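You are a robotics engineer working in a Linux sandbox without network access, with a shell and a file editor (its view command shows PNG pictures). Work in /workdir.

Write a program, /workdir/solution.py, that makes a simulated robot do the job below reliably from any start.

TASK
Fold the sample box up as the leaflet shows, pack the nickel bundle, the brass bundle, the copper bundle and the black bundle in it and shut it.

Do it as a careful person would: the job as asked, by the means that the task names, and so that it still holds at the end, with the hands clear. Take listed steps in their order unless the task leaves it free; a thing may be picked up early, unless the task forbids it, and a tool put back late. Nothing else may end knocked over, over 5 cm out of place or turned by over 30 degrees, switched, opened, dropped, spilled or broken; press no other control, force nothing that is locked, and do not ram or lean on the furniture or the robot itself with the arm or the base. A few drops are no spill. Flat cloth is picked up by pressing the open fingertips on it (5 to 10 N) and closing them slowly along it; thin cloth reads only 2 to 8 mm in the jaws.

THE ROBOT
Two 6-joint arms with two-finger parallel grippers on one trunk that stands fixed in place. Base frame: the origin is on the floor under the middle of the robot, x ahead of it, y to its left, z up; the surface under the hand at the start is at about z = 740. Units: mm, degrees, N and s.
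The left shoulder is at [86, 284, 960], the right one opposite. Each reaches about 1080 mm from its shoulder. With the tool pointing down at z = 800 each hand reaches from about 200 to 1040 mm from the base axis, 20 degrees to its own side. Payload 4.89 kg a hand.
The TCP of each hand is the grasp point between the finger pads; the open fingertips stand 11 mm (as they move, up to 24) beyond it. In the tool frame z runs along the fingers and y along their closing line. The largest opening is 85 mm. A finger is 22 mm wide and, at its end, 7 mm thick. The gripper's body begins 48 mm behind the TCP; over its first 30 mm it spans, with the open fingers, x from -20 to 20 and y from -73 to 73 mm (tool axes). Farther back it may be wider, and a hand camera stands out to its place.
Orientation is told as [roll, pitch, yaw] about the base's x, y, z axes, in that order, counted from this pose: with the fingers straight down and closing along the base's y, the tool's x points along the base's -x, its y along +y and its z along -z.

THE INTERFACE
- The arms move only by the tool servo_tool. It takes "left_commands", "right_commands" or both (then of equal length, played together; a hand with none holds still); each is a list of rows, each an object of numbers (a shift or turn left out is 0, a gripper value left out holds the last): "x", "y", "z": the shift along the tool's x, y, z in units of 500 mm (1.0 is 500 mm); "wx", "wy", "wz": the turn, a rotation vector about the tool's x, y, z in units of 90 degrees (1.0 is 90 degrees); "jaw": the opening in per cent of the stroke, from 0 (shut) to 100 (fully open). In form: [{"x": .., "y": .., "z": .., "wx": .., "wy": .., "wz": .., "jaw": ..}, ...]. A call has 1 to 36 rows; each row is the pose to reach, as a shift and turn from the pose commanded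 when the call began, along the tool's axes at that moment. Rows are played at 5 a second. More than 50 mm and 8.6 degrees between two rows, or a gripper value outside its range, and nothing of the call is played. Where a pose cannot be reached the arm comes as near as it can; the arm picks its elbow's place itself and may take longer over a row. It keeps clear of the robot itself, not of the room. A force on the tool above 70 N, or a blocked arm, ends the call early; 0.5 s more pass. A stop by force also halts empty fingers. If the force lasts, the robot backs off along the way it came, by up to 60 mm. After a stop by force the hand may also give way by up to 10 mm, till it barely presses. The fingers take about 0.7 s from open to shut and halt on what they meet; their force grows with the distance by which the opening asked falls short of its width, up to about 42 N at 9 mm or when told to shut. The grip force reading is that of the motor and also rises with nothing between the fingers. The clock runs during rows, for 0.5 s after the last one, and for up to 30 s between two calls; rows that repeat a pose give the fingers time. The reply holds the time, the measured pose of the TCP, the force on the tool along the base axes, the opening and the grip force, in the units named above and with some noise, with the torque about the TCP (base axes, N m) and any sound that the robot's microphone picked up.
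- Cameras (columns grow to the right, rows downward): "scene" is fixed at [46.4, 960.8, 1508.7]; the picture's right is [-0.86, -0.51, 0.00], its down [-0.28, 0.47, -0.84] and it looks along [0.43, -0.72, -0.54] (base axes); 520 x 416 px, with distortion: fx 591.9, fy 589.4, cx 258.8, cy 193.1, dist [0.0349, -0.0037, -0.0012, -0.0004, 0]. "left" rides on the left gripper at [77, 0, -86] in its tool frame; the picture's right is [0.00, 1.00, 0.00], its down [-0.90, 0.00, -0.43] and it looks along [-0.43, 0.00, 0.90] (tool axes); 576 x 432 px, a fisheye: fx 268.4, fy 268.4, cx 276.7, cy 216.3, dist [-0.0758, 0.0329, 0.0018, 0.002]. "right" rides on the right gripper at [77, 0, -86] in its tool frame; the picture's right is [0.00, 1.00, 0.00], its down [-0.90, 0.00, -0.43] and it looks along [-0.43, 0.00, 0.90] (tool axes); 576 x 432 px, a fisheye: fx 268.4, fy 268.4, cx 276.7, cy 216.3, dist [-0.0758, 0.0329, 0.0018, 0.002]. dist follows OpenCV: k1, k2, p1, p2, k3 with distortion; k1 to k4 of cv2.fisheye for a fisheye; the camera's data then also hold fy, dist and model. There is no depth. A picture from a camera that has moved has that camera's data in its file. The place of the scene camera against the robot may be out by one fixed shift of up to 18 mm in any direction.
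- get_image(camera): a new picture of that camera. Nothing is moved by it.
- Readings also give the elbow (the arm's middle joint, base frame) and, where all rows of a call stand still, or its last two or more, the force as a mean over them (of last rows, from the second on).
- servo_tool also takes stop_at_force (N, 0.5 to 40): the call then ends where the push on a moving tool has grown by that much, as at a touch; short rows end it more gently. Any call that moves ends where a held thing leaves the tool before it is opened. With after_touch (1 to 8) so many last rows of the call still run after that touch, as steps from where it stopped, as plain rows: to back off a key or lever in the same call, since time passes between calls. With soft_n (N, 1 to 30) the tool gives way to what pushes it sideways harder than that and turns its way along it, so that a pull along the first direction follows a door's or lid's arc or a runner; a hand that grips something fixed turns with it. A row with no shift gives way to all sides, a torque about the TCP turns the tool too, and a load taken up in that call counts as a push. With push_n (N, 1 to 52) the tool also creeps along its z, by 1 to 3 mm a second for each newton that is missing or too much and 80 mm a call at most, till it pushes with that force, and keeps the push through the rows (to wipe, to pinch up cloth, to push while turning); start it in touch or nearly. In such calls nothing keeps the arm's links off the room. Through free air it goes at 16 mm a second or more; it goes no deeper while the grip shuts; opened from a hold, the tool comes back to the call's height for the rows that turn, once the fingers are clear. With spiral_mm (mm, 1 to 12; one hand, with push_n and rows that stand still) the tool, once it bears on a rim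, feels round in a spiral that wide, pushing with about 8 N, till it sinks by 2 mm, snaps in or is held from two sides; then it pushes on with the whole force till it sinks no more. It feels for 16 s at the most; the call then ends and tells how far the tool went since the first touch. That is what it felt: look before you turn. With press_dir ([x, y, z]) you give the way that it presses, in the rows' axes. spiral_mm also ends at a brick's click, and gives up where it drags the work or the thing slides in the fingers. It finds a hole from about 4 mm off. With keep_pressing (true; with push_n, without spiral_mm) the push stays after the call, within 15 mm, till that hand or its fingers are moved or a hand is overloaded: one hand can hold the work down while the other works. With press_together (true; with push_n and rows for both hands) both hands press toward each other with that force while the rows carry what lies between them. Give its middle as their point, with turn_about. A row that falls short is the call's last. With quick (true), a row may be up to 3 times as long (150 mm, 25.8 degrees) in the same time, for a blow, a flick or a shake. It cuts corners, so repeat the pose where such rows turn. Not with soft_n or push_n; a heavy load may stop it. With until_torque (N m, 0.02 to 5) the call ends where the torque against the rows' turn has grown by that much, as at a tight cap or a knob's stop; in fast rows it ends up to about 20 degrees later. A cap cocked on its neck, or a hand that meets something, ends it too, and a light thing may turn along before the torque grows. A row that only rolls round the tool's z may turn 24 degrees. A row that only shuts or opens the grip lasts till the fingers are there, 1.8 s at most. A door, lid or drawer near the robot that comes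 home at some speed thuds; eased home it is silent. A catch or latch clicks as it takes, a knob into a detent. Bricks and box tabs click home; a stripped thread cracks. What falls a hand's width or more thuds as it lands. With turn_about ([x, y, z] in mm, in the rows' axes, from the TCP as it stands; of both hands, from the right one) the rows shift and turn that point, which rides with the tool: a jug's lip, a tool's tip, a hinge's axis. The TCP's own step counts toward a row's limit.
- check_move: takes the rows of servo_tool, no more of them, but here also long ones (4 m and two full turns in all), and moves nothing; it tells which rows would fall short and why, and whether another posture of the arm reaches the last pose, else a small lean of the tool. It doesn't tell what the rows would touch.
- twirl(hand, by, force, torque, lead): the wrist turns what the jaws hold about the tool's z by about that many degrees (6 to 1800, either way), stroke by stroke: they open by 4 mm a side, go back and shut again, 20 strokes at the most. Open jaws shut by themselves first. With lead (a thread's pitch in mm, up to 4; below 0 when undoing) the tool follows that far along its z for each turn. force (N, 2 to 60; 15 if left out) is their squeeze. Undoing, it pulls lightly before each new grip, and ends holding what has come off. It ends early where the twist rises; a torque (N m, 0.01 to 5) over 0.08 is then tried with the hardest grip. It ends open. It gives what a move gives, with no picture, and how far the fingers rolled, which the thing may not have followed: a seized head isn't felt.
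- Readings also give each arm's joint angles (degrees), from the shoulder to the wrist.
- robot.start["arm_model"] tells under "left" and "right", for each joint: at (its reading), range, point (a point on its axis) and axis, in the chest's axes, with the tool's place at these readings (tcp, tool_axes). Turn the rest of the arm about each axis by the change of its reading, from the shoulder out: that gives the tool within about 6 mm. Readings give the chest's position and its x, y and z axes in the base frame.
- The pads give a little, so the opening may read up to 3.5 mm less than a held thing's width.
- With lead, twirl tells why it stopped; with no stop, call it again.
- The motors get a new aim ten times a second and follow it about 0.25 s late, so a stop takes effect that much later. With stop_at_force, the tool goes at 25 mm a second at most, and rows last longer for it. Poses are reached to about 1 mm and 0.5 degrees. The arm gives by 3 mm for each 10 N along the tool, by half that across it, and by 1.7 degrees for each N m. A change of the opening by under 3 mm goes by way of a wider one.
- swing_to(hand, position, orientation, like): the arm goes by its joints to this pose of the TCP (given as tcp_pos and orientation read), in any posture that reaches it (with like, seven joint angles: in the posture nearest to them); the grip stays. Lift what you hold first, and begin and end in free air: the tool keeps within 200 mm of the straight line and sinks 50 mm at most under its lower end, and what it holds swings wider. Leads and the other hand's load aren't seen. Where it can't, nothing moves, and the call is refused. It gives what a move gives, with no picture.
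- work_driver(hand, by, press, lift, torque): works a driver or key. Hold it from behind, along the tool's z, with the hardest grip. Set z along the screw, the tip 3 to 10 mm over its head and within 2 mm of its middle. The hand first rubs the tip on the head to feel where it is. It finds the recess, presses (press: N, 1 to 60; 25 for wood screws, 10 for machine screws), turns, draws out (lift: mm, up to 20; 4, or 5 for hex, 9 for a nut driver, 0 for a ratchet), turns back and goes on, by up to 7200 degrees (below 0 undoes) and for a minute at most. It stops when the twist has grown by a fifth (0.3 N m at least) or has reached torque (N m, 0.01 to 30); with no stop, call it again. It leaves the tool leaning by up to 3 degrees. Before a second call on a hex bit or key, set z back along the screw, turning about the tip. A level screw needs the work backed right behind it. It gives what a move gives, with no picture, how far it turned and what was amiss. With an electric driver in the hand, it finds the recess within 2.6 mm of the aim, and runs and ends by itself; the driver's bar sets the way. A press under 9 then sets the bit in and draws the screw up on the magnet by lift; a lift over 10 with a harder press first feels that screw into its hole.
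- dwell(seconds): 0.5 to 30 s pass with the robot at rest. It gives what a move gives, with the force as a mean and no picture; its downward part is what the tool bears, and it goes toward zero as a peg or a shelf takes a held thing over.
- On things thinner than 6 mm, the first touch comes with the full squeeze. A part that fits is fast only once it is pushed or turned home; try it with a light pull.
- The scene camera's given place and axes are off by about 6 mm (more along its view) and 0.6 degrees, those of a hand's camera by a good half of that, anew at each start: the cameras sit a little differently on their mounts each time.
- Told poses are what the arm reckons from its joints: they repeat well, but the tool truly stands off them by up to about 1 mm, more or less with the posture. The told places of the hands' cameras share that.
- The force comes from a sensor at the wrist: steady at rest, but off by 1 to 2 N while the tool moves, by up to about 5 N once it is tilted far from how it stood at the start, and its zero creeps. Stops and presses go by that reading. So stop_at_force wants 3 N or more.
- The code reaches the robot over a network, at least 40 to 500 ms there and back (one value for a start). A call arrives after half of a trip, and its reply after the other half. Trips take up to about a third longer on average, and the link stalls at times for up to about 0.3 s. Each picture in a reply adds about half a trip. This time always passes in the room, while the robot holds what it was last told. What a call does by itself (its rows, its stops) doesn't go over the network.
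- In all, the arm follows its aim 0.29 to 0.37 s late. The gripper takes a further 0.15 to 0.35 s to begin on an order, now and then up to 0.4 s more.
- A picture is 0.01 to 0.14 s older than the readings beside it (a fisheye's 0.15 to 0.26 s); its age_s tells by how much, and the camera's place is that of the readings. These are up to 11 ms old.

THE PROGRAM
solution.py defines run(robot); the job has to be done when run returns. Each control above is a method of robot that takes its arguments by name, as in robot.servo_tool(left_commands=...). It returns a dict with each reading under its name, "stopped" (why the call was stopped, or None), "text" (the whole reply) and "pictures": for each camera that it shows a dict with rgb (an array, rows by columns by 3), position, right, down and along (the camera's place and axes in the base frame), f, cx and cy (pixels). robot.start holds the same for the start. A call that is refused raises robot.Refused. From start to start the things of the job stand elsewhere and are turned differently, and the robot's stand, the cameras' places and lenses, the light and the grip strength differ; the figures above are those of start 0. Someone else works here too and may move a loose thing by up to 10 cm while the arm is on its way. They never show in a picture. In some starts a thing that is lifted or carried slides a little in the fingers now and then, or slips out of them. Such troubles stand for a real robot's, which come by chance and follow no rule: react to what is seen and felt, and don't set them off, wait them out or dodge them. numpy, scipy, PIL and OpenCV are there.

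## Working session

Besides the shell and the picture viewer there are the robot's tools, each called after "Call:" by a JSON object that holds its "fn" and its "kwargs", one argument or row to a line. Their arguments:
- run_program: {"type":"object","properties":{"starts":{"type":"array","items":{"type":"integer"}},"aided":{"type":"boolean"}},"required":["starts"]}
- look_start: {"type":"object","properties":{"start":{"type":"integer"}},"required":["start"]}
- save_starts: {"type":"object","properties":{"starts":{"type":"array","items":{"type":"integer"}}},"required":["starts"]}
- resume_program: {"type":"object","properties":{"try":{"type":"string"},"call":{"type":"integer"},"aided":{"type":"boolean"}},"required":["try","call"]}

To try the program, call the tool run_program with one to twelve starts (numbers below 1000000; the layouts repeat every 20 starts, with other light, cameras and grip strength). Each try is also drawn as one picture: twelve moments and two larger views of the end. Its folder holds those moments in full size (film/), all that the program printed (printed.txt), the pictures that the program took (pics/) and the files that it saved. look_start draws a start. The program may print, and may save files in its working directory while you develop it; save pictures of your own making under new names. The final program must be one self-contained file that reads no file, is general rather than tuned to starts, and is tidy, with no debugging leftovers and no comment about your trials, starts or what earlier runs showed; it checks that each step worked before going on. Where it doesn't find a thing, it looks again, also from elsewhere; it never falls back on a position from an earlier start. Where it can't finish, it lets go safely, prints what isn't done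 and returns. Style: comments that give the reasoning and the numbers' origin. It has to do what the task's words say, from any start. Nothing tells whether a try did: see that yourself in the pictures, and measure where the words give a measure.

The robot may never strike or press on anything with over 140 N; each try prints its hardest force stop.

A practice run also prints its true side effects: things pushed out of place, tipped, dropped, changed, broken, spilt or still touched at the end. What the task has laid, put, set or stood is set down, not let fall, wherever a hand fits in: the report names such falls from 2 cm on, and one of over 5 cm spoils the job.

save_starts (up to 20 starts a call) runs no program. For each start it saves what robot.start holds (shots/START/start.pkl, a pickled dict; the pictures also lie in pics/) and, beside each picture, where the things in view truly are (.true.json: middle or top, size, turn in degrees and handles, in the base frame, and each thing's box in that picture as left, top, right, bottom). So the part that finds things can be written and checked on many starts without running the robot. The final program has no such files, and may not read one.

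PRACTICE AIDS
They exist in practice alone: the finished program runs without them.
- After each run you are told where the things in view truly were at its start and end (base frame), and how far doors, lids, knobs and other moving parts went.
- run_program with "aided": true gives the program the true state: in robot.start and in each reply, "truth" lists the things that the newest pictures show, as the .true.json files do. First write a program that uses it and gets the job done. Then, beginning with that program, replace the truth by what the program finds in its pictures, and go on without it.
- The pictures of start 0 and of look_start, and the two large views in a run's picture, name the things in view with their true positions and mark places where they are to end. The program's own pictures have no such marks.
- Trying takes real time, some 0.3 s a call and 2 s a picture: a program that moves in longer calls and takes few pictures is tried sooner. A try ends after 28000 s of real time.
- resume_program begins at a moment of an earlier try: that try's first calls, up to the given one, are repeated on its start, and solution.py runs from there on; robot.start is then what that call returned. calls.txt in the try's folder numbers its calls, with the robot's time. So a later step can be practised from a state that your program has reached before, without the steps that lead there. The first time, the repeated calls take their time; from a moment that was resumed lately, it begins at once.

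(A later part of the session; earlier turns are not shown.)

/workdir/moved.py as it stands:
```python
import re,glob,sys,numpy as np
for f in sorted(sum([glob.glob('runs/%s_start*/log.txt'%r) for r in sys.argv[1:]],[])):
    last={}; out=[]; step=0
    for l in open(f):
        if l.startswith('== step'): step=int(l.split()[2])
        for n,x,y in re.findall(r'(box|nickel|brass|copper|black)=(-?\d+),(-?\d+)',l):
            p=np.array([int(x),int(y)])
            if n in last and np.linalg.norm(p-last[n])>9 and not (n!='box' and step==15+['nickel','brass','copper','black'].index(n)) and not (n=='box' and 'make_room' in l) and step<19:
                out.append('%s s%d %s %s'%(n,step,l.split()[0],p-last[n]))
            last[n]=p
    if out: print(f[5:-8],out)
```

Call:
{"fn": "run_program", "kwargs": {
  "starts": [301,304,306,307,308,309,312,314,300,302,313,319],
  "aided": true
}}

```text
start 301: the program ran to its end; ended at 889 s after 349 calls; force stops 0; side effects: none; picture: runs/048_start301/film.png
truly, at the start (base frame, mm): sample box middle [464.0, -105.0, 741.0], turned -21.0 degrees; nickel bundle middle [689.0, 156.0, 749.0], turned 87.0 degrees; sample box inside top [464.0, -103.0, 743.0], turned -21.0 degrees; brass bundle middle [673.0, 67.0, 749.0], turned 37.0 degrees; copper bundle middle [654.0, -178.0, 749.0], turned 77.0 degrees; black bundle middle [631.0, -285.0, 749.0], turned -102.0 degrees; sample box right front ear middle [523.0, -226.0, 741.0], turned to -0.0 degrees (shut 90.0, open 0.0); sample box inner wall middle [414.0, -236.0, 741.0], turned to 0.0 degrees (shut 90.0, open 0.0); sample box wall top middle [423.0, -213.0, 741.0], turned to -0.0 degrees (shut 90.0, open 0.0); sample box lid flap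 middle [555.0, 136.0, 741.0], turned to 0.0 degrees (shut 90.0, open 0.0); sample box front wall middle [432.0, -190.0, 741.0], turned to -0.0 degrees (shut 90.0, open 0.0); yellow cloth middle [482.0, -592.0, 756.0], its own corners [[497.0, -432.0, 741.0], [476.0, -516.0, 741.0], [385.0, -706.0, 741.0], [559.0, -598.0, 741.0]], 36% lying open; sample box right lid wing middle [609.0, 31.0, 741.0], turned to 0.0 degrees (shut 90.0, open 0.0); sample box right side middle [556.0, -140.0, 741.0], turned to 0.0 degrees (shut 90.0, open 0.0); sample box lid middle [526.0, 60.0, 741.0], turned to 0.0 degrees (shut 90.0, open 0.0); green tray middle [760.0, -510.0, 755.0], turned -90.0 degrees
truly, at the end (base frame, mm): sample box inside top [471.0, -102.0, 743.0], turned -6.0 degrees; yellow cloth middle [482.0, -592.0, 756.0], its own corners [[497.0, -432.0, 741.0], [476.0, -516.0, 741.0], [385.0, -706.0, 741.0], [559.0, -598.0, 741.0]], 36% lying open; sample box wall top middle [464.0, -170.0, 785.0], turned to 77.3 degrees (shut 90.0, open 0.0); sample box front wall middle [464.0, -173.0, 763.0], turned to 89.5 degrees (shut 90.0, open 0.0)
truly, parts that move: sample box right front ear turns from 90 (shut) to 0 (open) degrees: -0 at the start, -0.8 to 152.2 on the way, 89.6 at the end; sample box inner wall turns from 90 (shut) to 0 (open) degrees: 0 at the start, 0 to 145.6 on the way, 101.6 at the end; sample box wall top turns from 90 (shut) to 0 (open) degrees: -0 at the start, -9.1 to 80.1 on the way, 77.3 at the end; sample box lid flap turns from 90 (shut) to 0 (open) degrees: 0 at the start, 0 to 100.8 on the way, 84.7 at the end; sample box front wall turns from 90 (shut) to 0 (open) degrees: -0 at the start, -0.1 to 90.7 on the way, 89.5 at the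 end; sample box right lid wing turns from 90 (shut) to 0 (open) degrees: 0 at the start, 0 to 163.1 on the way, 95.3 at the end; sample box right side turns from 90 (shut) to 0 (open) degrees: 0 at the start, 0 to 134.6 on the way, 89.5 at the end; sample box lid turns from 90 (shut) to 0 (open) degrees: 0 at the start, -0.2 to 94.8 on the way, 94.8 at the end

start 304: the program ran to its end; ended at 857 s after 328 calls; force stops 0; side effects: none; picture: runs/048_start304/film.png
truly, at the start (base frame, mm): sample box middle [363.0, 173.0, 741.0], turned 177.0 degrees; nickel bundle middle [571.0, 245.0, 749.0], turned 24.0 degrees; sample box inside top [363.0, 171.0, 743.0], turned 177.0 degrees; brass bundle middle [544.0, 133.0, 749.0], turned -30.0 degrees; copper bundle middle [531.0, -67.0, 749.0], turned -25.0 degrees; black bundle middle [585.0, -39.0, 749.0], turned -178.0 degrees; sample box left front ear middle [466.0, 260.0, 741.0], turned to -0.0 degrees (shut 90.0, open 0.0); sample box inner wall middle [371.0, 313.0, 741.0], turned to 0.0 degrees (shut 90.0, open 0.0); sample box left lid wing middle [441.0, -11.0, 741.0], turned to 0.0 degrees (shut 90.0, open 0.0); sample box wall top middle [369.0, 288.0, 741.0], turned to -0.0 degrees (shut 90.0, open 0.0); box leaflet middle [734.0, 85.0, 873.0], turned -86.0 degrees; sample box front wall middle [368.0, 264.0, 741.0], turned to -0.0 degrees (shut 90.0, open 0.0); sample box lid flap middle [349.0, -84.0, 741.0], turned to 0.0 degrees (shut 90.0, open 0.0); sample box left back ear middle [456.0, 77.0, 741.0], turned to 0.0 degrees (shut 90.0, open 0.0); sample box lid middle [353.0, -3.0, 741.0], turned to -0.0 degrees (shut 90.0, open 0.0); sample box left side middle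 [461.0, 167.0, 741.0], turned to 0.0 degrees (shut 90.0, open 0.0)
truly, at the end (base frame, mm): sample box middle [372.0, 150.0, 741.0], turned 173.0 degrees; nickel bundle middle [415.0, 144.0, 752.0], turned -7.0 degrees; sample box inside top [371.0, 148.0, 743.0], turned 173.0 degrees; brass bundle middle [396.0, 146.0, 752.0], turned 173.0 degrees; copper bundle middle [364.0, 150.0, 752.0], turned 175.0 degrees; black bundle middle [327.0, 155.0, 752.0], turned 173.0 degrees; yellow cloth middle [382.0, -492.0, 756.0], its own corners [[397.0, -332.0, 741.0], [376.0, -416.0, 741.0], [285.0, -606.0, 741.0], [459.0, -498.0, 741.0]], 36% lying open; sample box wall top middle [380.0, 215.0, 785.0], turned to 77.3 degrees (shut 90.0, open 0.0); sample box front wall middle [380.0, 218.0, 763.0], turned to 89.5 degrees (shut 90.0, open 0.0); sample box inner wall middle [380.0, 211.0, 765.0], turned to 101.6 degrees (shut 90.0, open 0.0); sample box lid flap middle [379.0, 207.0, 763.0], turned to 85.7 degrees (shut 90.0, open 0.0); green tray middle [660.0, -410.0, 755.0], turned -90.0 degrees
truly, parts that move: sample box left front ear turns from 90 (shut) to 0 (open) degrees: -0 at the start, -1.3 to 154.4 on the way, 89.6 at the end; sample box inner wall turns from 90 (shut) to 0 (open) degrees: 0 at the start, 0 to 136.3 on the way, 101.6 at the end; sample box left lid wing turns from 90 (shut) to 0 (open) degrees: 0 at the start, 0 to 163.4 on the way, 95.1 at the end; sample box wall top turns from 90 (shut) to 0 (open) degrees: -0 at the start, -0 to 80.3 on the way, 77.3 at the end; sample box front wall turns from 90 (shut) to 0 (open) degrees: -0 at the start, -0.1 to 91.7 on the way, 89.5 at the end; sample box lid flap turns from 90 (shut) to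 0 (open) degrees: 0 at the start, 0 to 99.3 on the way, 85.7 at the end; sample box left back ear turns from 90 (shut) to 0 (open) degrees: 0 at the start, -1.3 to 152.6 on the way, 90.3 at the end; sample box lid turns from 90 (shut) to 0 (open) degrees: -0 at the start, -0.2 to 94 on the way, 94 at the end

start 306: the program ran to its end; ended at 785 s after 327 calls; force stops 0; side effects: none; picture: runs/048_start306/film.png
truly, at the start (base frame, mm): sample box middle [383.0, -55.0, 741.0], turned 179.0 degrees; nickel bundle middle [600.0, 191.0, 749.0], turned 63.0 degrees; sample box inside top [383.0, -56.0, 743.0], turned 179.0 degrees; brass bundle middle [575.0, 21.0, 749.0], turned 100.0 degrees; copper bundle middle [580.0, -63.0, 749.0], turned 95.0 degrees; black bundle middle [545.0, -246.0, 749.0], turned -124.0 degrees; sample box left lid wing middle [469.0, -235.0, 741.0], turned to 0.0 degrees (shut 90.0, open 0.0); sample box left back ear middle [480.0, -146.0, 741.0], turned to 0.0 degrees (shut 90.0, open 0.0); sample box lid middle [381.0, -231.0, 741.0], turned to -0.0 degrees (shut 90.0, open 0.0); sample box lid flap middle [380.0, -312.0, 741.0], turned to 0.0 degrees (shut 90.0, open 0.0); sample box back wall middle [382.0, -146.0, 741.0], turned to -0.0 degrees (shut 90.0, open 0.0); sample box left side middle [481.0, -56.0, 741.0], turned to 0.0 degrees (shut 90.0, open 0.0); sample box left front ear middle [483.0, 37.0, 741.0], turned to -0.0 degrees (shut 90.0, open 0.0); sample box inner wall middle [385.0, 85.0, 741.0], turned to 0.0 degrees (shut 90.0, open 0.0); sample box wall top middle [385.0, 61.0, 741.0], turned to -0.0 degrees (shut 90.0, open 0.0); sample box right lid wing middle [293.0, -233.0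, 741.0], turned to 0.0 degrees (shut 90.0, open 0.0)
truly, at the end (base frame, mm): sample box middle [380.0, 17.0, 741.0], turned -180.0 degrees; nickel bundle middle [425.0, 19.0, 752.0], turned 4.0 degrees; sample box inside top [380.0, 15.0, 743.0], turned -180.0 degrees; brass bundle middle [403.0, 19.0, 752.0], turned 2.0 degrees; copper bundle middle [375.0, 18.0, 752.0], turned 1.0 degrees; black bundle middle [337.0, 18.0, 752.0], turned 180.0 degrees; yellow cloth middle [382.0, -592.0, 756.0], its own corners [[397.0, -432.0, 741.0], [376.0, -516.0, 741.0], [285.0, -706.0, 741.0], [459.0, -598.0, 741.0]], 36% lying open; green tray middle [660.0, -510.0, 755.0], turned -90.0 degrees
truly, parts that move: sample box left lid wing turns from 90 (shut) to 0 (open) degrees: 0 at the start, 0 to 163.9 on the way, 95.3 at the end; sample box left back ear turns from 90 (shut) to 0 (open) degrees: 0 at the start, -0.7 to 155.4 on the way, 89.3 at the end; sample box lid turns from 90 (shut) to 0 (open) degrees: -0 at the start, -2.1 to 95 on the way, 95 at the end; sample box lid flap turns from 90 (shut) to 0 (open) degrees: 0 at the start, 0 to 105.7 on the way, 84.2 at the end; sample box back wall turns from 90 (shut) to 0 (open) degrees: -0 at the start, -1 to 90.6 on the way, 87.4 at the end; sample box left side turns from 90 (shut) to 0 (open) degrees: 0 at the start, 0 to 134.5 on the way, 89.6 at the end; sample box left front ear turns from 90 (shut) to 0 (open) degrees: -0 at the start, -0.7 to 152.9 on the way, 89.5 at the end; sample box inner wall turns from 90 (shut) to 0 (open) degrees: 0 at the start, 0 to 148.7 on the way, 94.8 at the end

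start 307: the program ran to its end; ended at 764 s after 304 calls; force stops 0; side effects: none; picture: runs/048_start307/film.png
truly, at the start (base frame, mm): sample box middle [463.0, 38.0, 741.0], turned -174.0 degrees; nickel bundle middle [704.0, 108.0, 749.0], turned -179.0 degrees; sample box inside top [464.0, 36.0, 743.0], turned -174.0 degrees; brass bundle middle [687.0, -34.0, 749.0], turned -136.0 degrees; copper bundle middle [636.0, -275.0, 749.0], turned -148.0 degrees; black bundle middle [665.0, -164.0, 749.0], turned -178.0 degrees; box leaflet middle [865.0, -106.0, 873.0], turned -86.0 degrees; sample box left front ear middle [552.0, 140.0, 741.0], turned to -0.0 degrees (shut 90.0, open 0.0); sample box inner wall middle [449.0, 178.0, 741.0], turned to 0.0 degrees (shut 90.0, open 0.0); sample box left lid wing middle [569.0, -131.0, 741.0], turned to 0.0 degrees (shut 90.0, open 0.0); sample box wall top middle [452.0, 153.0, 741.0], turned to -0.0 degrees (shut 90.0, open 0.0); green tray middle [760.0, -510.0, 755.0], turned -90.0 degrees; sample box lid flap middle [489.0, -218.0, 741.0], turned to 0.0 degrees (shut 90.0, open 0.0); sample box front wall middle [454.0, 128.0, 741.0], turned to -0.0 degrees (shut 90.0, open 0.0); sample box left side middle [561.0, 48.0, 741.0], turned to 0.0 degrees (shut 90.0, open 0.0); sample box lid middle [481.0, -137.0, 741.0], turned to -0.0 degrees (shut 90.0, open 0.0)
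truly, at the end (base frame, mm): sample box middle [470.0, 39.0, 741.0], turned -173.0 degrees; nickel bundle middle [518.0, 45.0, 752.0], turned -170.0 degrees; sample box inside top [470.0, 37.0, 743.0], turned -173.0 degrees; brass bundle middle [492.0, 42.0, 752.0], turned -172.0 degrees; copper bundle middle [464.0, 41.0, 752.0], turned -172.0 degrees; black bundle middle [427.0, 34.0, 752.0], turned -173.0 degrees; yellow cloth middle [482.0, -592.0, 756.0], its own corners [[498.0, -432.0, 741.0], [476.0, -516.0, 741.0], [385.0, -706.0, 741.0], [560.0, -598.0, 741.0]], 36% lying open
truly, parts that move: sample box left front ear turns from 90 (shut) to 0 (open) degrees: -0 at the start, -0.2 to 153.8 on the way, 89.5 at the end; sample box inner wall turns from 90 (shut) to 0 (open) degrees: 0 at the start, 0 to 145.6 on the way, 100.2 at the end; sample box left lid wing turns from 90 (shut) to 0 (open) degrees: 0 at the start, 0 to 165.4 on the way, 94.8 at the end; sample box wall top turns from 90 (shut) to 0 (open) degrees: -0 at the start, -0 to 81.4 on the way, 78.7 at the end; sample box lid flap turns from 90 (shut) to 0 (open) degrees: 0 at the start, 0 to 105.8 on the way, 86 at the end; sample box front wall turns from 90 (shut) to 0 (open) degrees: -0 at the start, -0.1 to 90.7 on the way, 89.5 at the end; sample box left side turns from 90 (shut) to 0 (open) degrees: 0 at the start, 0 to 134.2 on the way, 89.4 at the end; sample box lid turns from 90 (shut) to 0 (open) degrees: -0 at the start, -1.2 to 93.7 on the way, 93.7 at the end

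start 308: the program ran to its end; ended at 865 s after 332 calls; force stops 0; side effects: none; picture: runs/048_start308/film.png
truly, at the start (base frame, mm): sample box middle [397.0, 156.0, 741.0], turned -171.0 degrees; nickel bundle middle [610.0, 283.0, 749.0], turned 72.0 degrees; sample box inside top [397.0, 155.0, 743.0], turned -171.0 degrees; brass bundle middle [592.0, 197.0, 749.0], turned 24.0 degrees; copper bundle middle [584.0, -35.0, 749.0], turned -34.0 degrees; black bundle middle [565.0, -181.0, 749.0], turned -125.0 degrees; sample box lid flap middle [437.0, -98.0, 741.0], turned to 0.0 degrees (shut 90.0, open 0.0); sample box left lid wing middle [512.0, -7.0, 741.0], turned to 0.0 degrees (shut 90.0, open 0.0); sample box lid middle [425.0, -18.0, 741.0], turned to -0.0 degrees (shut 90.0, open 0.0); sample box left back ear middle [508.0, 83.0, 741.0], turned to 0.0 degrees (shut 90.0, open 0.0); box leaflet middle [805.0, 112.0, 873.0], turned -90.0 degrees; sample box right lid wing middle [338.0, -34.0, 741.0], turned to 0.0 degrees (shut 90.0, open 0.0); sample box back wall middle [411.0, 67.0, 741.0], turned to -0.0 degrees (shut 90.0, open 0.0); sample box left front ear middle [479.0, 263.0, 741.0], turned to -0.0 degrees (shut 90.0, open 0.0); green tray middle [710.0, -360.0, 755.0], turned -90.0 degrees; sample box right back ear middle [315.0, 52.0, 741.0], turned to 0.0 degrees (shut 90.0, open 0.0)
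truly, at the end (base frame, mm): sample box middle [428.0, 145.0, 741.0], turned 170.0 degrees; nickel bundle middle [477.0, 140.0, 752.0], turned -11.0 degrees; sample box inside top [428.0, 143.0, 743.0], turned 170.0 degrees; brass bundle middle [449.0, 144.0, 752.0], turned -6.0 degrees; copper bundle middle [423.0, 149.0, 752.0], turned 171.0 degrees; black bundle middle [385.0, 154.0, 752.0], turned 170.0 degrees; yellow cloth middle [432.0, -442.0, 756.0], its own corners [[447.0, -282.0, 741.0], [426.0, -366.0, 741.0], [335.0, -556.0, 741.0], [509.0, -448.0, 741.0]], 36% lying open; sample box wall top middle [439.0, 210.0, 785.0], turned to 78.1 degrees (shut 90.0, open 0.0); sample box front wall middle [440.0, 213.0, 763.0], turned to 89.5 degrees (shut 90.0, open 0.0); sample box inner wall middle [439.0, 207.0, 765.0], turned to 100.9 degrees (shut 90.0, open 0.0); sample box lid flap middle [438.0, 202.0, 763.0], turned to 84.5 degrees (shut 90.0, open 0.0)
truly, parts that move: sample box lid flap turns from 90 (shut) to 0 (open) degrees: 0 at the start, 0 to 99.5 on the way, 84.5 at the end; sample box left lid wing turns from 90 (shut) to 0 (open) degrees: 0 at the start, 0 to 165.7 on the way, 95.2 at the end; sample box lid turns from 90 (shut) to 0 (open) degrees: -0 at the start, -0.2 to 94.9 on the way, 94.9 at the end; sample box left back ear turns from 90 (shut) to 0 (open) degrees: 0 at the start, -1.5 to 155 on the way, 89.4 at the end; sample box right lid wing turns from 90 (shut) to 0 (open) degrees: 0 at the start, 0 to 166.9 on the way, 97.6 at the end; sample box back wall turns from 90 (shut) to 0 (open) degrees: -0 at the start, -0.8 to 90.6 on the way, 87.2 at the end; sample box left front ear turns from 90 (shut) to 0 (open) degrees: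 -0 at the start, -1.6 to 154.1 on the way, 89.6 at the end; sample box right back ear turns from 90 (shut) to 0 (open) degrees: 0 at the start, -0.1 to 155.5 on the way, 89.3 at the end

start 309: the program ran to its end; ended at 733 s after 317 calls; force stops 0; side effects: none; picture: runs/048_start309/film.png
truly, at the start (base frame, mm): sample box middle [453.0, 95.0, 741.0], turned -160.0 degrees; nickel bundle middle [663.0, 274.0, 749.0], turned -50.0 degrees; sample box inside top [454.0, 94.0, 743.0], turned -160.0 degrees; brass bundle middle [707.0, 31.0, 749.0], turned 83.0 degrees; copper bundle middle [667.0, -75.0, 749.0], turned -170.0 degrees; black bundle middle [633.0, -191.0, 749.0], turned -36.0 degrees; sample box lid flap middle [542.0, -146.0, 741.0], turned to 0.0 degrees (shut 90.0, open 0.0); sample box left front ear middle [514.0, 216.0, 741.0], turned to -0.0 degrees (shut 90.0, open 0.0); green tray middle [760.0, -410.0, 755.0], turned -90.0 degrees; sample box left lid wing middle [598.0, -43.0, 741.0], turned to 0.0 degrees (shut 90.0, open 0.0); sample box lid middle [514.0, -70.0, 741.0], turned to 0.0 degrees (shut 90.0, open 0.0); sample box left side middle [546.0, 129.0, 741.0], turned to 0.0 degrees (shut 90.0, open 0.0); sample box inner wall middle [405.0, 227.0, 741.0], turned to 0.0 degrees (shut 90.0, open 0.0); sample box wall top middle [414.0, 204.0, 741.0], turned to -0.0 degrees (shut 90.0, open 0.0); sample box right lid wing middle [432.0, -103.0, 741.0], turned to 0.0 degrees (shut 90.0, open 0.0); sample box front wall middle [422.0, 181.0, 741.0], turned to -0.0 degrees (shut 90.0, open 0.0)
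truly, at the end (base frame, mm): sample box middle [460.0, 97.0, 741.0], turned -167.0 degrees; nickel bundle middle [504.0, 108.0, 752.0], turned -163.0 degrees; sample box inside top [460.0, 95.0, 743.0], turned -167.0 degrees; brass bundle middle [486.0, 104.0, 752.0], turned 17.0 degrees; copper bundle middle [448.0, 97.0, 752.0], turned -167.0 degrees; black bundle middle [415.0, 87.0, 752.0], turned -166.0 degrees; yellow cloth middle [482.0, -492.0, 756.0], its own corners [[497.0, -332.0, 741.0], [476.0, -416.0, 741.0], [385.0, -606.0, 741.0], [559.0, -498.0, 741.0]], 36% lying open; sample box wall top middle [445.0, 161.0, 785.0], turned to 78.0 degrees (shut 90.0, open 0.0); sample box front wall middle [444.0, 164.0, 763.0], turned to 89.5 degrees (shut 90.0, open 0.0)
truly, parts that move: sample box lid flap turns from 90 (shut) to 0 (open) degrees: 0 at the start, 0 to 99.7 on the way, 84.5 at the end; sample box left front ear turns from 90 (shut) to 0 (open) degrees: -0 at the start, -2.6 to 153 on the way, 89.6 at the end; sample box left lid wing turns from 90 (shut) to 0 (open) degrees: 0 at the start, 0 to 163.1 on the way, 94.9 at the end; sample box lid turns from 90 (shut) to 0 (open) degrees: 0 at the start, -0.4 to 94.9 on the way, 94.9 at the end; sample box left side turns from 90 (shut) to 0 (open) degrees: 0 at the start, 0 to 135.6 on the way, 89.6 at the end; sample box inner wall turns from 90 (shut) to 0 (open) degrees: 0 at the start, 0 to 146.3 on the way, 101 at the end; sample box wall top turns from 90 (shut) to 0 (open) degrees: -0 at the start, -0 to 81.1 on the way, 78 at the end; sample box right lid wing turns from 90 (shut) to 0 (open) degrees: 0 at the start, 0 to 164.6 on the way, 95.9 at the end

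start 312: the program ran to its end; ended at 822 s after 308 calls; force stops 0; side effects: none; picture: runs/048_start312/film.png
truly, at the start (base frame, mm): sample box middle [398.0, -57.0, 741.0], turned 158.0 degrees; nickel bundle middle [514.0, 192.0, 749.0], turned -156.0 degrees; sample box inside top [398.0, -59.0, 743.0], turned 158.0 degrees; brass bundle middle [639.0, 70.0, 749.0], turned 176.0 degrees; copper bundle middle [664.0, -48.0, 749.0], turned -65.0 degrees; black bundle middle [618.0, -213.0, 749.0], turned 66.0 degrees; green tray middle [710.0, -510.0, 755.0], turned -90.0 degrees; sample box inner wall middle [452.0, 72.0, 741.0], turned to 0.0 degrees (shut 90.0, open 0.0); sample box left lid wing middle [411.0, -256.0, 741.0], turned to 0.0 degrees (shut 90.0, open 0.0); sample box left back ear middle [454.0, -178.0, 741.0], turned to 0.0 degrees (shut 90.0, open 0.0); sample box wall top middle [442.0, 50.0, 741.0], turned to -0.0 degrees (shut 90.0, open 0.0); sample box left front ear middle [524.0, -9.0, 741.0], turned to -0.0 degrees (shut 90.0, open 0.0); sample box front wall middle [433.0, 27.0, 741.0], turned to -0.0 degrees (shut 90.0, open 0.0); box leaflet middle [836.0, -51.0, 873.0], turned -88.0 degrees; yellow cloth middle [432.0, -592.0, 756.0], its own corners [[448.0, -432.0, 741.0], [426.0, -516.0, 741.0], [335.0, -706.0, 741.0], [510.0, -598.0, 741.0]], 36% lying open; sample box left side middle [489.0, -95.0, 741.0], turned to 0.0 degrees (shut 90.0, open 0.0)
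truly, at the end (base frame, mm): sample box middle [429.0, -33.0, 741.0], turned 174.0 degrees; nickel bundle middle [478.0, -36.0, 752.0], turned 175.0 degrees; sample box inside top [429.0, -35.0, 743.0], turned 174.0 degrees; brass bundle middle [451.0, -35.0, 752.0], turned 174.0 degrees; copper bundle middle [424.0, -32.0, 752.0], turned 176.0 degrees; black bundle middle [386.0, -29.0, 752.0], turned -6.0 degrees; yellow cloth middle [432.0, -592.0, 756.0], its own corners [[448.0, -432.0, 741.0], [426.0, -516.0, 741.0], [335.0, -706.0, 741.0], [510.0, -598.0, 741.0]], 36% lying open; green tray middle [710.0, -510.0, 755.0], turned -90.0 degrees
truly, parts that move: sample box inner wall turns from 90 (shut) to 0 (open) degrees: 0 at the start, 0 to 147.2 on the way, 101.4 at the end; sample box left lid wing turns from 90 (shut) to 0 (open) degrees: 0 at the start, 0 to 163.2 on the way, 95 at the end; sample box left back ear turns from 90 (shut) to 0 (open) degrees: 0 at the start, -1.5 to 156.2 on the way, 89.4 at the end; sample box wall top turns from 90 (shut) to 0 (open) degrees: -0 at the start, -0 to 80.6 on the way, 77.6 at the end; sample box left front ear turns from 90 (shut) to 0 (open) degrees: -0 at the start, -1.5 to 154 on the way, 89.6 at the end; sample box front wall turns from 90 (shut) to 0 (open) degrees: -0 at the start, -0.1 to 90.7 on the way, 89.5 at the end; sample box left side turns from 90 (shut) to 0 (open) degrees: 0 at the start, 0 to 135 on the way, 89.5 at the end; sample box back wall turns from 90 (shut) to 0 (open) degrees: -0 at the start, -0.9 to 90.6 on the way, 87.8 at the end

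start 314: the program ran to its end; ended at 776 s after 319 calls; force stops 0; side effects: none; picture: runs/048_start314/film.png
truly, at the start (base frame, mm): sample box middle [409.0, 65.0, 741.0], turned -180.0 degrees; nickel bundle middle [597.0, 134.0, 749.0], turned 169.0 degrees; sample box inside top [409.0, 63.0, 743.0], turned -180.0 degrees; brass bundle middle [594.0, -42.0, 749.0], turned 129.0 degrees; copper bundle middle [669.0, -221.0, 749.0], turned 159.0 degrees; black bundle middle [597.0, -123.0, 749.0], turned 66.0 degrees; sample box left front ear middle [507.0, 158.0, 741.0], turned to -0.0 degrees (shut 90.0, open 0.0); sample box left side middle [507.0, 65.0, 741.0], turned to 0.0 degrees (shut 90.0, open 0.0); sample box lid flap middle [409.0, -192.0, 741.0], turned to 0.0 degrees (shut 90.0, open 0.0); sample box left lid wing middle [497.0, -114.0, 741.0], turned to 0.0 degrees (shut 90.0, open 0.0); sample box inner wall middle [409.0, 205.0, 741.0], turned to 0.0 degrees (shut 90.0, open 0.0); sample box wall top middle [409.0, 181.0, 741.0], turned to -0.0 degrees (shut 90.0, open 0.0); sample box lid middle [409.0, -111.0, 741.0], turned to -0.0 degrees (shut 90.0, open 0.0); sample box front wall middle [409.0, 156.0, 741.0], turned to -0.0 degrees (shut 90.0, open 0.0); box leaflet middle [825.0, -53.0, 873.0], turned -85.0 degrees; sample box left back ear middle [507.0, -25.0, 741.0], turned to 0.0 degrees (shut 90.0, open 0.0)
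truly, at the end (base frame, mm): sample box middle [416.0, 66.0, 741.0], turned 177.0 degrees; nickel bundle middle [464.0, 66.0, 752.0], turned -179.0 degrees; sample box inside top [416.0, 64.0, 743.0], turned 177.0 degrees; brass bundle middle [435.0, 65.0, 752.0], turned -4.0 degrees; copper bundle middle [412.0, 66.0, 752.0], turned -4.0 degrees; black bundle middle [373.0, 68.0, 752.0], turned -3.0 degrees; yellow cloth middle [432.0, -592.0, 756.0], its own corners [[447.0, -432.0, 741.0], [426.0, -516.0, 741.0], [335.0, -706.0, 741.0], [509.0, -598.0, 741.0]], 36% lying open; green tray middle [710.0, -510.0, 755.0], turned -90.0 degrees
truly, parts that move: sample box left front ear turns from 90 (shut) to 0 (open) degrees: -0 at the start, -0.3 to 153.7 on the way, 89.5 at the end; sample box left side turns from 90 (shut) to 0 (open) degrees: 0 at the start, 0 to 134.2 on the way, 89.6 at the end; sample box lid flap turns from 90 (shut) to 0 (open) degrees: 0 at the start, 0 to 98.1 on the way, 84 at the end; sample box left lid wing turns from 90 (shut) to 0 (open) degrees: 0 at the start, 0 to 162.1 on the way, 94.8 at the end; sample box inner wall turns from 90 (shut) to 0 (open) degrees: 0 at the start, 0 to 148.3 on the way, 98.6 at the end; sample box wall top turns from 90 (shut) to 0 (open) degrees: -0 at the start, -0 to 84.5 on the way, 81.1 at the end; sample box lid turns from 90 (shut) to 0 (open) degrees: -0 at the start, -1.5 to 94.8 on the way, 94.8 at the end; sample box front wall turns from 90 (shut) to 0 (open) degrees: -0 at the start, -0.1 to 90.7 on the way, 89.4 at the end

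start 300: the program ran to its end; ended at 925 s after 406 calls; force stops 0; side effects: none; picture: runs/048_start300/film.png
truly, at the start (base frame, mm): sample box middle [458.0, -19.0, 741.0], turned -35.0 degrees; nickel bundle middle [695.0, 134.0, 749.0], turned 13.0 degrees; sample box inside top [459.0, -18.0, 743.0], turned -35.0 degrees; brass bundle middle [644.0, 275.0, 749.0], turned -3.0 degrees; copper bundle middle [718.0, -100.0, 749.0], turned 3.0 degrees; black bundle middle [636.0, -118.0, 749.0], turned -45.0 degrees; sample box right front ear middle [484.0, -151.0, 741.0], turned to -0.0 degrees (shut 90.0, open 0.0); sample box left lid wing middle [490.0, 178.0, 741.0], turned to 0.0 degrees (shut 90.0, open 0.0); sample box right side middle [538.0, -76.0, 741.0], turned to 0.0 degrees (shut 90.0, open 0.0); sample box lid flap middle [607.0, 191.0, 741.0], turned to 0.0 degrees (shut 90.0, open 0.0); sample box lid middle [560.0, 125.0, 741.0], turned to 0.0 degrees (shut 90.0, open 0.0); sample box wall top middle [391.0, -113.0, 741.0], turned to -0.0 degrees (shut 90.0, open 0.0); sample box front wall middle [406.0, -93.0, 741.0], turned to -0.0 degrees (shut 90.0, open 0.0); sample box inner wall middle [377.0, -133.0, 741.0], turned to 0.0 degrees (shut 90.0, open 0.0); sample box left back ear middle [430.0, 111.0, 741.0], turned to 0.0 degrees (shut 90.0, open 0.0); sample box back wall middle [511.0, 55.0, 741.0], turned to -0.0 degrees (shut 90.0, open 0.0)
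truly, at the end (base frame, mm): sample box inside top [460.0, -16.0, 743.0], turned -19.0 degrees; yellow cloth middle [482.0, -542.0, 756.0], its own corners [[497.0, -382.0, 741.0], [476.0, -466.0, 741.0], [385.0, -656.0, 741.0], [559.0, -548.0, 741.0]], 36% lying open
truly, parts that move: sample box right front ear turns from 90 (shut) to 0 (open) degrees: -0 at the start, -2.9 to 155.6 on the way, 89.6 at the end; sample box left lid wing turns from 90 (shut) to 0 (open) degrees: 0 at the start, 0 to 165.6 on the way, 96.5 at the end; sample box right side turns from 90 (shut) to 0 (open) degrees: 0 at the start, 0 to 135.8 on the way, 89.5 at the end; sample box lid flap turns from 90 (shut) to 0 (open) degrees: 0 at the start, 0 to 99 on the way, 84 at the end; sample box lid turns from 90 (shut) to 0 (open) degrees: 0 at the start, -0.2 to 94.9 on the way, 94.9 at the end; sample box wall top turns from 90 (shut) to 0 (open) degrees: -0 at the start, -18.9 to 80.7 on the way, 77.1 at the end; sample box front wall turns from 90 (shut) to 0 (open) degrees: -0 at the start, -0.2 to 90.7 on the way, 89.5 at the end; sample box inner wall turns from 90 (shut) to 0 (open) degrees: 0 at the start, 0 to 150.7 on the way, 102.3 at the end

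start 302: the program ran to its end; ended at 814 s after 355 calls; force stops 0; side effects: none; picture: runs/048_start302/film.png
truly, at the start (base frame, mm): sample box middle [441.0, 4.0, 741.0], turned 176.0 degrees; nickel bundle middle [536.0, 225.0, 749.0], turned -155.0 degrees; sample box inside top [441.0, 3.0, 743.0], turned 176.0 degrees; brass bundle middle [590.0, 110.0, 749.0], turned -145.0 degrees; copper bundle middle [600.0, -64.0, 749.0], turned 160.0 degrees; black bundle middle [555.0, -167.0, 749.0], turned 28.0 degrees; sample box left lid wing middle [515.0, -181.0, 741.0], turned to 0.0 degrees (shut 90.0, open 0.0); sample box left back ear middle [532.0, -93.0, 741.0], turned to 0.0 degrees (shut 90.0, open 0.0); sample box lid middle [427.0, -171.0, 741.0], turned to 0.0 degrees (shut 90.0, open 0.0); sample box lid flap middle [421.0, -252.0, 741.0], turned to 0.0 degrees (shut 90.0, open 0.0); sample box back wall middle [434.0, -86.0, 741.0], turned to -0.0 degrees (shut 90.0, open 0.0); sample box left side middle [539.0, -3.0, 741.0], turned to 0.0 degrees (shut 90.0, open 0.0); sample box right lid wing middle [339.0, -167.0, 741.0], turned to 0.0 degrees (shut 90.0, open 0.0); box leaflet middle [778.0, -35.0, 873.0], turned -88.0 degrees; sample box right back ear middle [336.0, -78.0, 741.0], turned to 0.0 degrees (shut 90.0, open 0.0); sample box right side middle [343.0, 12.0, 741.0], turned to 0.0 degrees (shut 90.0, open 0.0)
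truly, at the end (base frame, mm): sample box middle [423.0, 16.0, 741.0], turned 168.0 degrees; nickel bundle middle [471.0, 6.0, 752.0], turned 171.0 degrees; sample box inside top [423.0, 14.0, 743.0], turned 168.0 degrees; brass bundle middle [443.0, 12.0, 752.0], turned 167.0 degrees; copper bundle middle [415.0, 19.0, 752.0], turned -11.0 degrees; black bundle middle [380.0, 25.0, 752.0], turned -11.0 degrees; yellow cloth middle [382.0, -542.0, 756.0], its own corners [[397.0, -382.0, 741.0], [376.0, -466.0, 741.0], [285.0, -656.0, 741.0], [459.0, -548.0, 741.0]], 36% lying open; green tray middle [660.0, -460.0, 755.0], turned -90.0 degrees
truly, parts that move: sample box left lid wing turns from 90 (shut) to 0 (open) degrees: 0 at the start, 0 to 164.2 on the way, 95.3 at the end; sample box left back ear turns from 90 (shut) to 0 (open) degrees: 0 at the start, -0.3 to 149.7 on the way, 89.3 at the end; sample box lid turns from 90 (shut) to 0 (open) degrees: 0 at the start, -1.7 to 95.7 on the way, 95.7 at the end; sample box lid flap turns from 90 (shut) to 0 (open) degrees: 0 at the start, 0 to 99.8 on the way, 83.7 at the end; sample box back wall turns from 90 (shut) to 0 (open) degrees: -0 at the start, -0.9 to 90.6 on the way, 87.3 at the end; sample box left side turns from 90 (shut) to 0 (open) degrees: 0 at the start, 0 to 134.3 on the way, 89.7 at the end; sample box right lid wing turns from 90 (shut) to 0 (open) degrees: 0 at the start, 0 to 164.5 on the way, 95.7 at the end; sample box right back ear turns from 90 (shut) to 0 (open) degrees: 0 at the start, -0.8 to 156 on the way, 89.3 at the end

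start 313: the program ran to its end; ended at 933 s after 390 calls; force stops 0; side effects: none; picture: runs/048_start313/film.png
truly, at the start (base frame, mm): sample box middle [446.0, -1.0, 741.0], turned 153.0 degrees; nickel bundle middle [673.0, 295.0, 749.0], turned 77.0 degrees; sample box inside top [445.0, -3.0, 743.0], turned 153.0 degrees; brass bundle middle [676.0, 54.0, 749.0], turned 164.0 degrees; copper bundle middle [646.0, -51.0, 749.0], turned -164.0 degrees; black bundle middle [590.0, -180.0, 749.0], turned -20.0 degrees; sample box left lid wing middle [443.0, -201.0, 741.0], turned to 0.0 degrees (shut 90.0, open 0.0); sample box left back ear middle [492.0, -126.0, 741.0], turned to 0.0 degrees (shut 90.0, open 0.0); sample box left side middle [533.0, -46.0, 741.0], turned to -0.0 degrees (shut 90.0, open 0.0); sample box lid middle [366.0, -158.0, 741.0], turned to 0.0 degrees (shut 90.0, open 0.0); sample box back wall middle [405.0, -82.0, 741.0], turned to -0.0 degrees (shut 90.0, open 0.0); sample box lid flap middle [329.0, -230.0, 741.0], turned to 0.0 degrees (shut 90.0, open 0.0); sample box inner wall middle [510.0, 124.0, 741.0], turned to 0.0 degrees (shut 90.0, open 0.0); sample box wall top middle [498.0, 102.0, 741.0], turned to 0.0 degrees (shut 90.0, open 0.0); yellow cloth middle [482.0, -492.0, 756.0], its own corners [[497.0, -332.0, 741.0], [476.0, -416.0, 741.0], [385.0, -606.0, 741.0], [559.0, -498.0, 741.0]], 36% lying open; green tray middle [760.0, -410.0, 755.0], turned -90.0 degrees
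truly, at the end (base frame, mm): sample box middle [454.0, 0.0, 741.0], turned 166.0 degrees; nickel bundle middle [501.0, -8.0, 752.0], turned -11.0 degrees; sample box inside top [453.0, -1.0, 743.0], turned 166.0 degrees; brass bundle middle [476.0, -5.0, 752.0], turned 166.0 degrees; copper bundle middle [446.0, 5.0, 752.0], turned 169.0 degrees; black bundle middle [413.0, 14.0, 752.0], turned 166.0 degrees; yellow cloth middle [482.0, -492.0, 756.0], its own corners [[497.0, -332.0, 741.0], [476.0, -416.0, 741.0], [385.0, -606.0, 741.0], [559.0, -498.0, 741.0]], 36% lying open
truly, parts that move: sample box left lid wing turns from 90 (shut) to 0 (open) degrees: 0 at the start, 0 to 165.6 on the way, 95 at the end; sample box left back ear turns from 90 (shut) to 0 (open) degrees: 0 at the start, -1.1 to 155.7 on the way, 89.6 at the end; sample box left side turns from 90 (shut) to 0 (open) degrees: -0 at the start, -0 to 134.8 on the way, 89.7 at the end; sample box lid turns from 90 (shut) to 0 (open) degrees: 0 at the start, -0.5 to 95.7 on the way, 95.7 at the end; sample box back wall turns from 90 (shut) to 0 (open) degrees: -0 at the start, -1.2 to 90.6 on the way, 87.3 at the end; sample box lid flap turns from 90 (shut) to 0 (open) degrees: 0 at the start, 0 to 98.9 on the way, 83.5 at the end; sample box inner wall turns from 90 (shut) to 0 (open) degrees: 0 at the start, 0 to 145.9 on the way, 100.1 at the end; sample box wall top turns from 90 (shut) to 0 (open) degrees: 0 at the start, -9.8 to 82.3 on the way, 79 at the end

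start 319: the program ran to its end; ended at 793 s after 310 calls; force stops 0; side effects: none; picture: runs/048_start319/film.png
truly, at the start (base frame, mm): sample box middle [488.0, 83.0, 741.0], turned -164.0 degrees; nickel bundle middle [688.0, 46.0, 749.0], turned 140.0 degrees; sample box inside top [488.0, 82.0, 743.0], turned -164.0 degrees; brass bundle middle [680.0, -94.0, 749.0], turned -148.0 degrees; copper bundle middle [653.0, 228.0, 749.0], turned 4.0 degrees; black bundle middle [643.0, -199.0, 749.0], turned 112.0 degrees; sample box lid flap middle [557.0, -164.0, 741.0], turned to 0.0 degrees (shut 90.0, open 0.0); green tray middle [760.0, -460.0, 755.0], turned -90.0 degrees; sample box left front ear middle [557.0, 199.0, 741.0], turned to -0.0 degrees (shut 90.0, open 0.0); sample box wall top middle [456.0, 195.0, 741.0], turned to -0.0 degrees (shut 90.0, open 0.0); sample box front wall middle [463.0, 171.0, 741.0], turned to -0.0 degrees (shut 90.0, open 0.0); sample box inner wall middle [450.0, 218.0, 741.0], turned to 0.0 degrees (shut 90.0, open 0.0); sample box left side middle [582.0, 110.0, 741.0], turned to 0.0 degrees (shut 90.0, open 0.0); sample box left lid wing middle [621.0, -65.0, 741.0], turned to 0.0 degrees (shut 90.0, open 0.0); box leaflet middle [853.0, -25.0, 873.0], turned -94.0 degrees; sample box lid middle [535.0, -86.0, 741.0], turned to -0.0 degrees (shut 90.0, open 0.0)
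truly, at the end (base frame, mm): sample box middle [495.0, 85.0, 741.0], turned -179.0 degrees; nickel bundle middle [539.0, 86.0, 752.0], turned 5.0 degrees; sample box inside top [495.0, 84.0, 743.0], turned -179.0 degrees; brass bundle middle [517.0, 86.0, 752.0], turned -174.0 degrees; copper bundle middle [487.0, 85.0, 752.0], turned 1.0 degrees; black bundle middle [451.0, 86.0, 752.0], turned 2.0 degrees; yellow cloth middle [482.0, -542.0, 756.0], its own corners [[497.0, -382.0, 741.0], [476.0, -466.0, 741.0], [385.0, -656.0, 741.0], [559.0, -548.0, 741.0]], 36% lying open
truly, parts that move: sample box lid flap turns from 90 (shut) to 0 (open) degrees: 0 at the start, 0 to 100.8 on the way, 84.4 at the end; sample box left front ear turns from 90 (shut) to 0 (open) degrees: -0 at the start, -0.1 to 152.2 on the way, 89.6 at the end; sample box wall top turns from 90 (shut) to 0 (open) degrees: -0 at the start, -0 to 81.9 on the way, 78.9 at the end; sample box front wall turns from 90 (shut) to 0 (open) degrees: -0 at the start, -0.1 to 90.7 on the way, 89.5 at the end; sample box inner wall turns from 90 (shut) to 0 (open) degrees: 0 at the start, 0 to 147 on the way, 100.2 at the end; sample box left side turns from 90 (shut) to 0 (open) degrees: 0 at the start, 0 to 134.1 on the way, 89.6 at the end; sample box left lid wing turns from 90 (shut) to 0 (open) degrees: 0 at the start, 0 to 163.4 on the way, 95.6 at the end; sample box lid turns from 90 (shut) to 0 (open) degrees: -0 at the start, -3.2 to 94.9 on the way, 94.9 at the end
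```

```bash
cd /workdir; ./S 048 | sed "s/array//g; s/'//g"; python moved.py 048
```

```text
--- runs/048_start300
2:   move [ 0.  0. 16.]
9: !! HITCH the tabs did not click into their slots
9:   move [0. 0. 0.]
9: !! HITCH the tabs did not click into their slots
9:   move [0. 0. 0.]
9: !! HITCH the tabs did not click into their slots
9:   move [0. 0. 4.]
10:   move [0. 0. 0.]
20: == DONE [924s/1517]
20: == end {FRW: 90, WT: 77, IW: 102, BW: 87, LID: 95, FLAP: 84, NS: 90, NFE: 90, NBE: 89, NW: 96, FS: 90, FFE: 90, FBE: 89, FW: 95} [(ni, ([-37.5,  -0.4,  12. ])), (br, ([-14.8,  -1.7,  12. ])), (co, ([10.8, -0.8, 12. ])), (bl, ([48.5, -1.9, 12. ]))]
--- runs/048_start301
2:   move [ 0.  0. 16.]
9: !! HITCH the tabs did not click into their slots
9:   move [0. 0. 0.]
10:   move [0. 0. 0.]
20: == DONE [888s/1525]
20: == end {FRW: 90, WT: 77, IW: 102, BW: 87, LID: 95, FLAP: 85, NS: 90, NFE: 90, NBE: 90, NW: 96, FS: 90, FFE: 90, FBE: 90, FW: 95} [(ni, ([-46.1,  -1.3,  12. ])), (br, ([-18.8,   0.8,  12. ])), (co, ([ 9.1, -2.1, 12. ])), (bl, ([46.4, -1. , 12. ]))]
--- runs/048_start302
2:   move [-24.  14.   8.]
9: !! HITCH the tabs did not click into their slots
9:   move [0. 0. 0.]
10:   move [  0.   0. -16.]
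20: == DONE [814s/1510]
20: == end {FRW: 90, WT: 78, IW: 101, BW: 87, LID: 96, FLAP: 84, NS: 90, NFE: 90, NBE: 89, NW: 96, FS: 90, FFE: 90, FBE: 89, FW: 95} [(ni, ([-49.2,   0.7,  12. ])), (br, ([-20.6,   0.3,  12. ])), (co, ([ 8.2, -1.1, 12. ])), (bl, ([43.7, -0.2, 12. ]))]
--- runs/048_start304
2:   move [  0. -28. -32.]
10:   move [ 0.  0. 24.]
20: == DONE [857s/1358]
20: == end {FRW: 90, WT: 77, IW: 102, BW: 88, LID: 94, FLAP: 86, NS: 89, NFE: 90, NBE: 89, NW: 96, FS: 89, FFE: 90, FBE: 90, FW: 95} [(ni, ([-43.2,  -0.1,  12. ])), (br, ([-24.1,   0.4,  12. ])), (co, ([ 8.1,  0.6, 12. ])), (bl, ([45.4,  0.5, 12. ]))]
--- runs/048_start306
2:   move [-12.   0.   0.]
10:   move [ 0. 70.  0.]
20: == DONE [785s/1422]
20: == end {FRW: 89, WT: 84, IW: 95, BW: 87, LID: 95, FLAP: 84, NS: 90, NFE: 90, NBE: 89, NW: 96, FS: 90, FFE: 90, FBE: 89, FW: 95} [(ni, ([-43.9,  -1.9,  12. ])), (br, ([-21.9,  -1.9,  12. ])), (co, ([ 6.1, -1. , 12. ])), (bl, ([44.1, -1. , 12. ]))]
--- runs/048_start307
2:   move [0. 0. 0.]
10:   move [0. 0. 0.]
20: == DONE [764s/1272]
20: == end {FRW: 90, WT: 79, IW: 100, BW: 88, LID: 94, FLAP: 86, NS: 89, NFE: 90, NBE: 89, NW: 98, FS: 89, FFE: 90, FBE: 89, FW: 95} [(ni, ([-48.3,   0.5,  12. ])), (br, ([-22.2,   0.5,  12. ])), (co, ([ 5.8, -1.7, 12. ])), (bl, ([43.3,  1.1, 12. ]))]
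--- runs/048_start308
2:   move [ 24. -14.  -4.]
10:   move [  0.   0. -16.]
20: == DONE [865s/1464]
20: == end {FRW: 90, WT: 78, IW: 101, BW: 87, LID: 95, FLAP: 84, NS: 90, NFE: 90, NBE: 89, NW: 98, FS: 90, FFE: 90, FBE: 89, FW: 95} [(ni, ([-48.5,  -2.7,  12. ])), (br, ([-20.2,  -1.9,  12. ])), (co, ([ 6.3, -2.4, 12. ])), (bl, ([44.6, -0.9, 12. ]))]
--- runs/048_start309
2:   move [ 0.  0. -8.]
10:   move [0. 0. 0.]
20: == DONE [733s/1288]
20: == end {FRW: 90, WT: 78, IW: 101, BW: 87, LID: 95, FLAP: 84, NS: 90, NFE: 90, NBE: 90, NW: 96, FS: 90, FFE: 90, FBE: 90, FW: 95} [(ni, ([-43.6,  -1.5,  12. ])), (br, ([-25.2,  -1.7,  12. ])), (co, ([13.4, -3.6, 12. ])), (bl, ([47.8, -1.3, 12. ]))]
--- runs/048_start312
2:   move [0. 0. 0.]
10:   move [24. 28. 16.]
20: == DONE [822s/1298]
20: == end {FRW: 90, WT: 78, IW: 101, BW: 88, LID: 94, FLAP: 85, NS: 90, NFE: 90, NBE: 89, NW: 98, FS: 90, FFE: 90, FBE: 89, FW: 95} [(ni, ([-47.2,  -2.5,  12. ])), (br, ([-20.3,  -0.5,  12. ])), (co, ([ 6.9, -0.5, 12. ])), (bl, ([45. ,  0.7, 12. ]))]
--- runs/048_start313
2:   move [0. 0. 0.]
9: !! HITCH the tabs did not click into their slots
9:   move [0. 0. 0.]
9: !! HITCH the tabs did not click into their slots
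9:   move [0. 0. 0.]
9: !! HITCH the tabs did not click into their slots
9:   move [0. 0. 0.]
10:   move [ 0.  0. 12.]
20: == DONE [933s/1499]
20: == end {FRW: 90, WT: 79, IW: 100, BW: 87, LID: 96, FLAP: 84, NS: 90, NFE: 90, NBE: 89, NW: 96, FS: 90, FFE: 90, FBE: 90, FW: 95} [(ni, ([-46.6,  -1.9,  12. ])), (br, ([-21.6,   1.1,  12. ])), (co, ([ 9.9, -1.6, 12. ])), (bl, ([44.1, -2.6, 12. ]))]
--- runs/048_start314
2:   move [0. 0. 0.]
10:   move [ 0.  0. -4.]
20: == DONE [776s/1300]
20: == end {FRW: 89, WT: 81, IW: 99, BW: 88, LID: 95, FLAP: 84, NS: 90, NFE: 90, NBE: 89, NW: 96, FS: 90, FFE: 90, FBE: 89, FW: 95} [(ni, ([-48.1,  -2. ,  12. ])), (br, ([-19.2,   0.4,  12. ])), (co, ([ 3.8,  0.6, 12. ])), (bl, ([42.9,  0.6, 12. ]))]
--- runs/048_start319
2:   move [0. 0. 0.]
10:   move [  0.   0. -16.]
20: == DONE [793s/1369]
20: == end {FRW: 90, WT: 79, IW: 100, BW: 87, LID: 95, FLAP: 84, NS: 90, NFE: 90, NBE: 90, NW: 96, FS: 90, FFE: 90, FBE: 90, FW: 96} [(ni, ([-43.9,   1.1,  12. ])), (br, ([-21.9,   0.5,  12. ])), (co, ([ 8.1,  0.8, 12. ])), (bl, ([44.1, -1.2, 12. ]))]
048_start309 ['brass s17 #277 [9 3]']
048_start314 ['brass s17 #280 [ 9 -1]']
```

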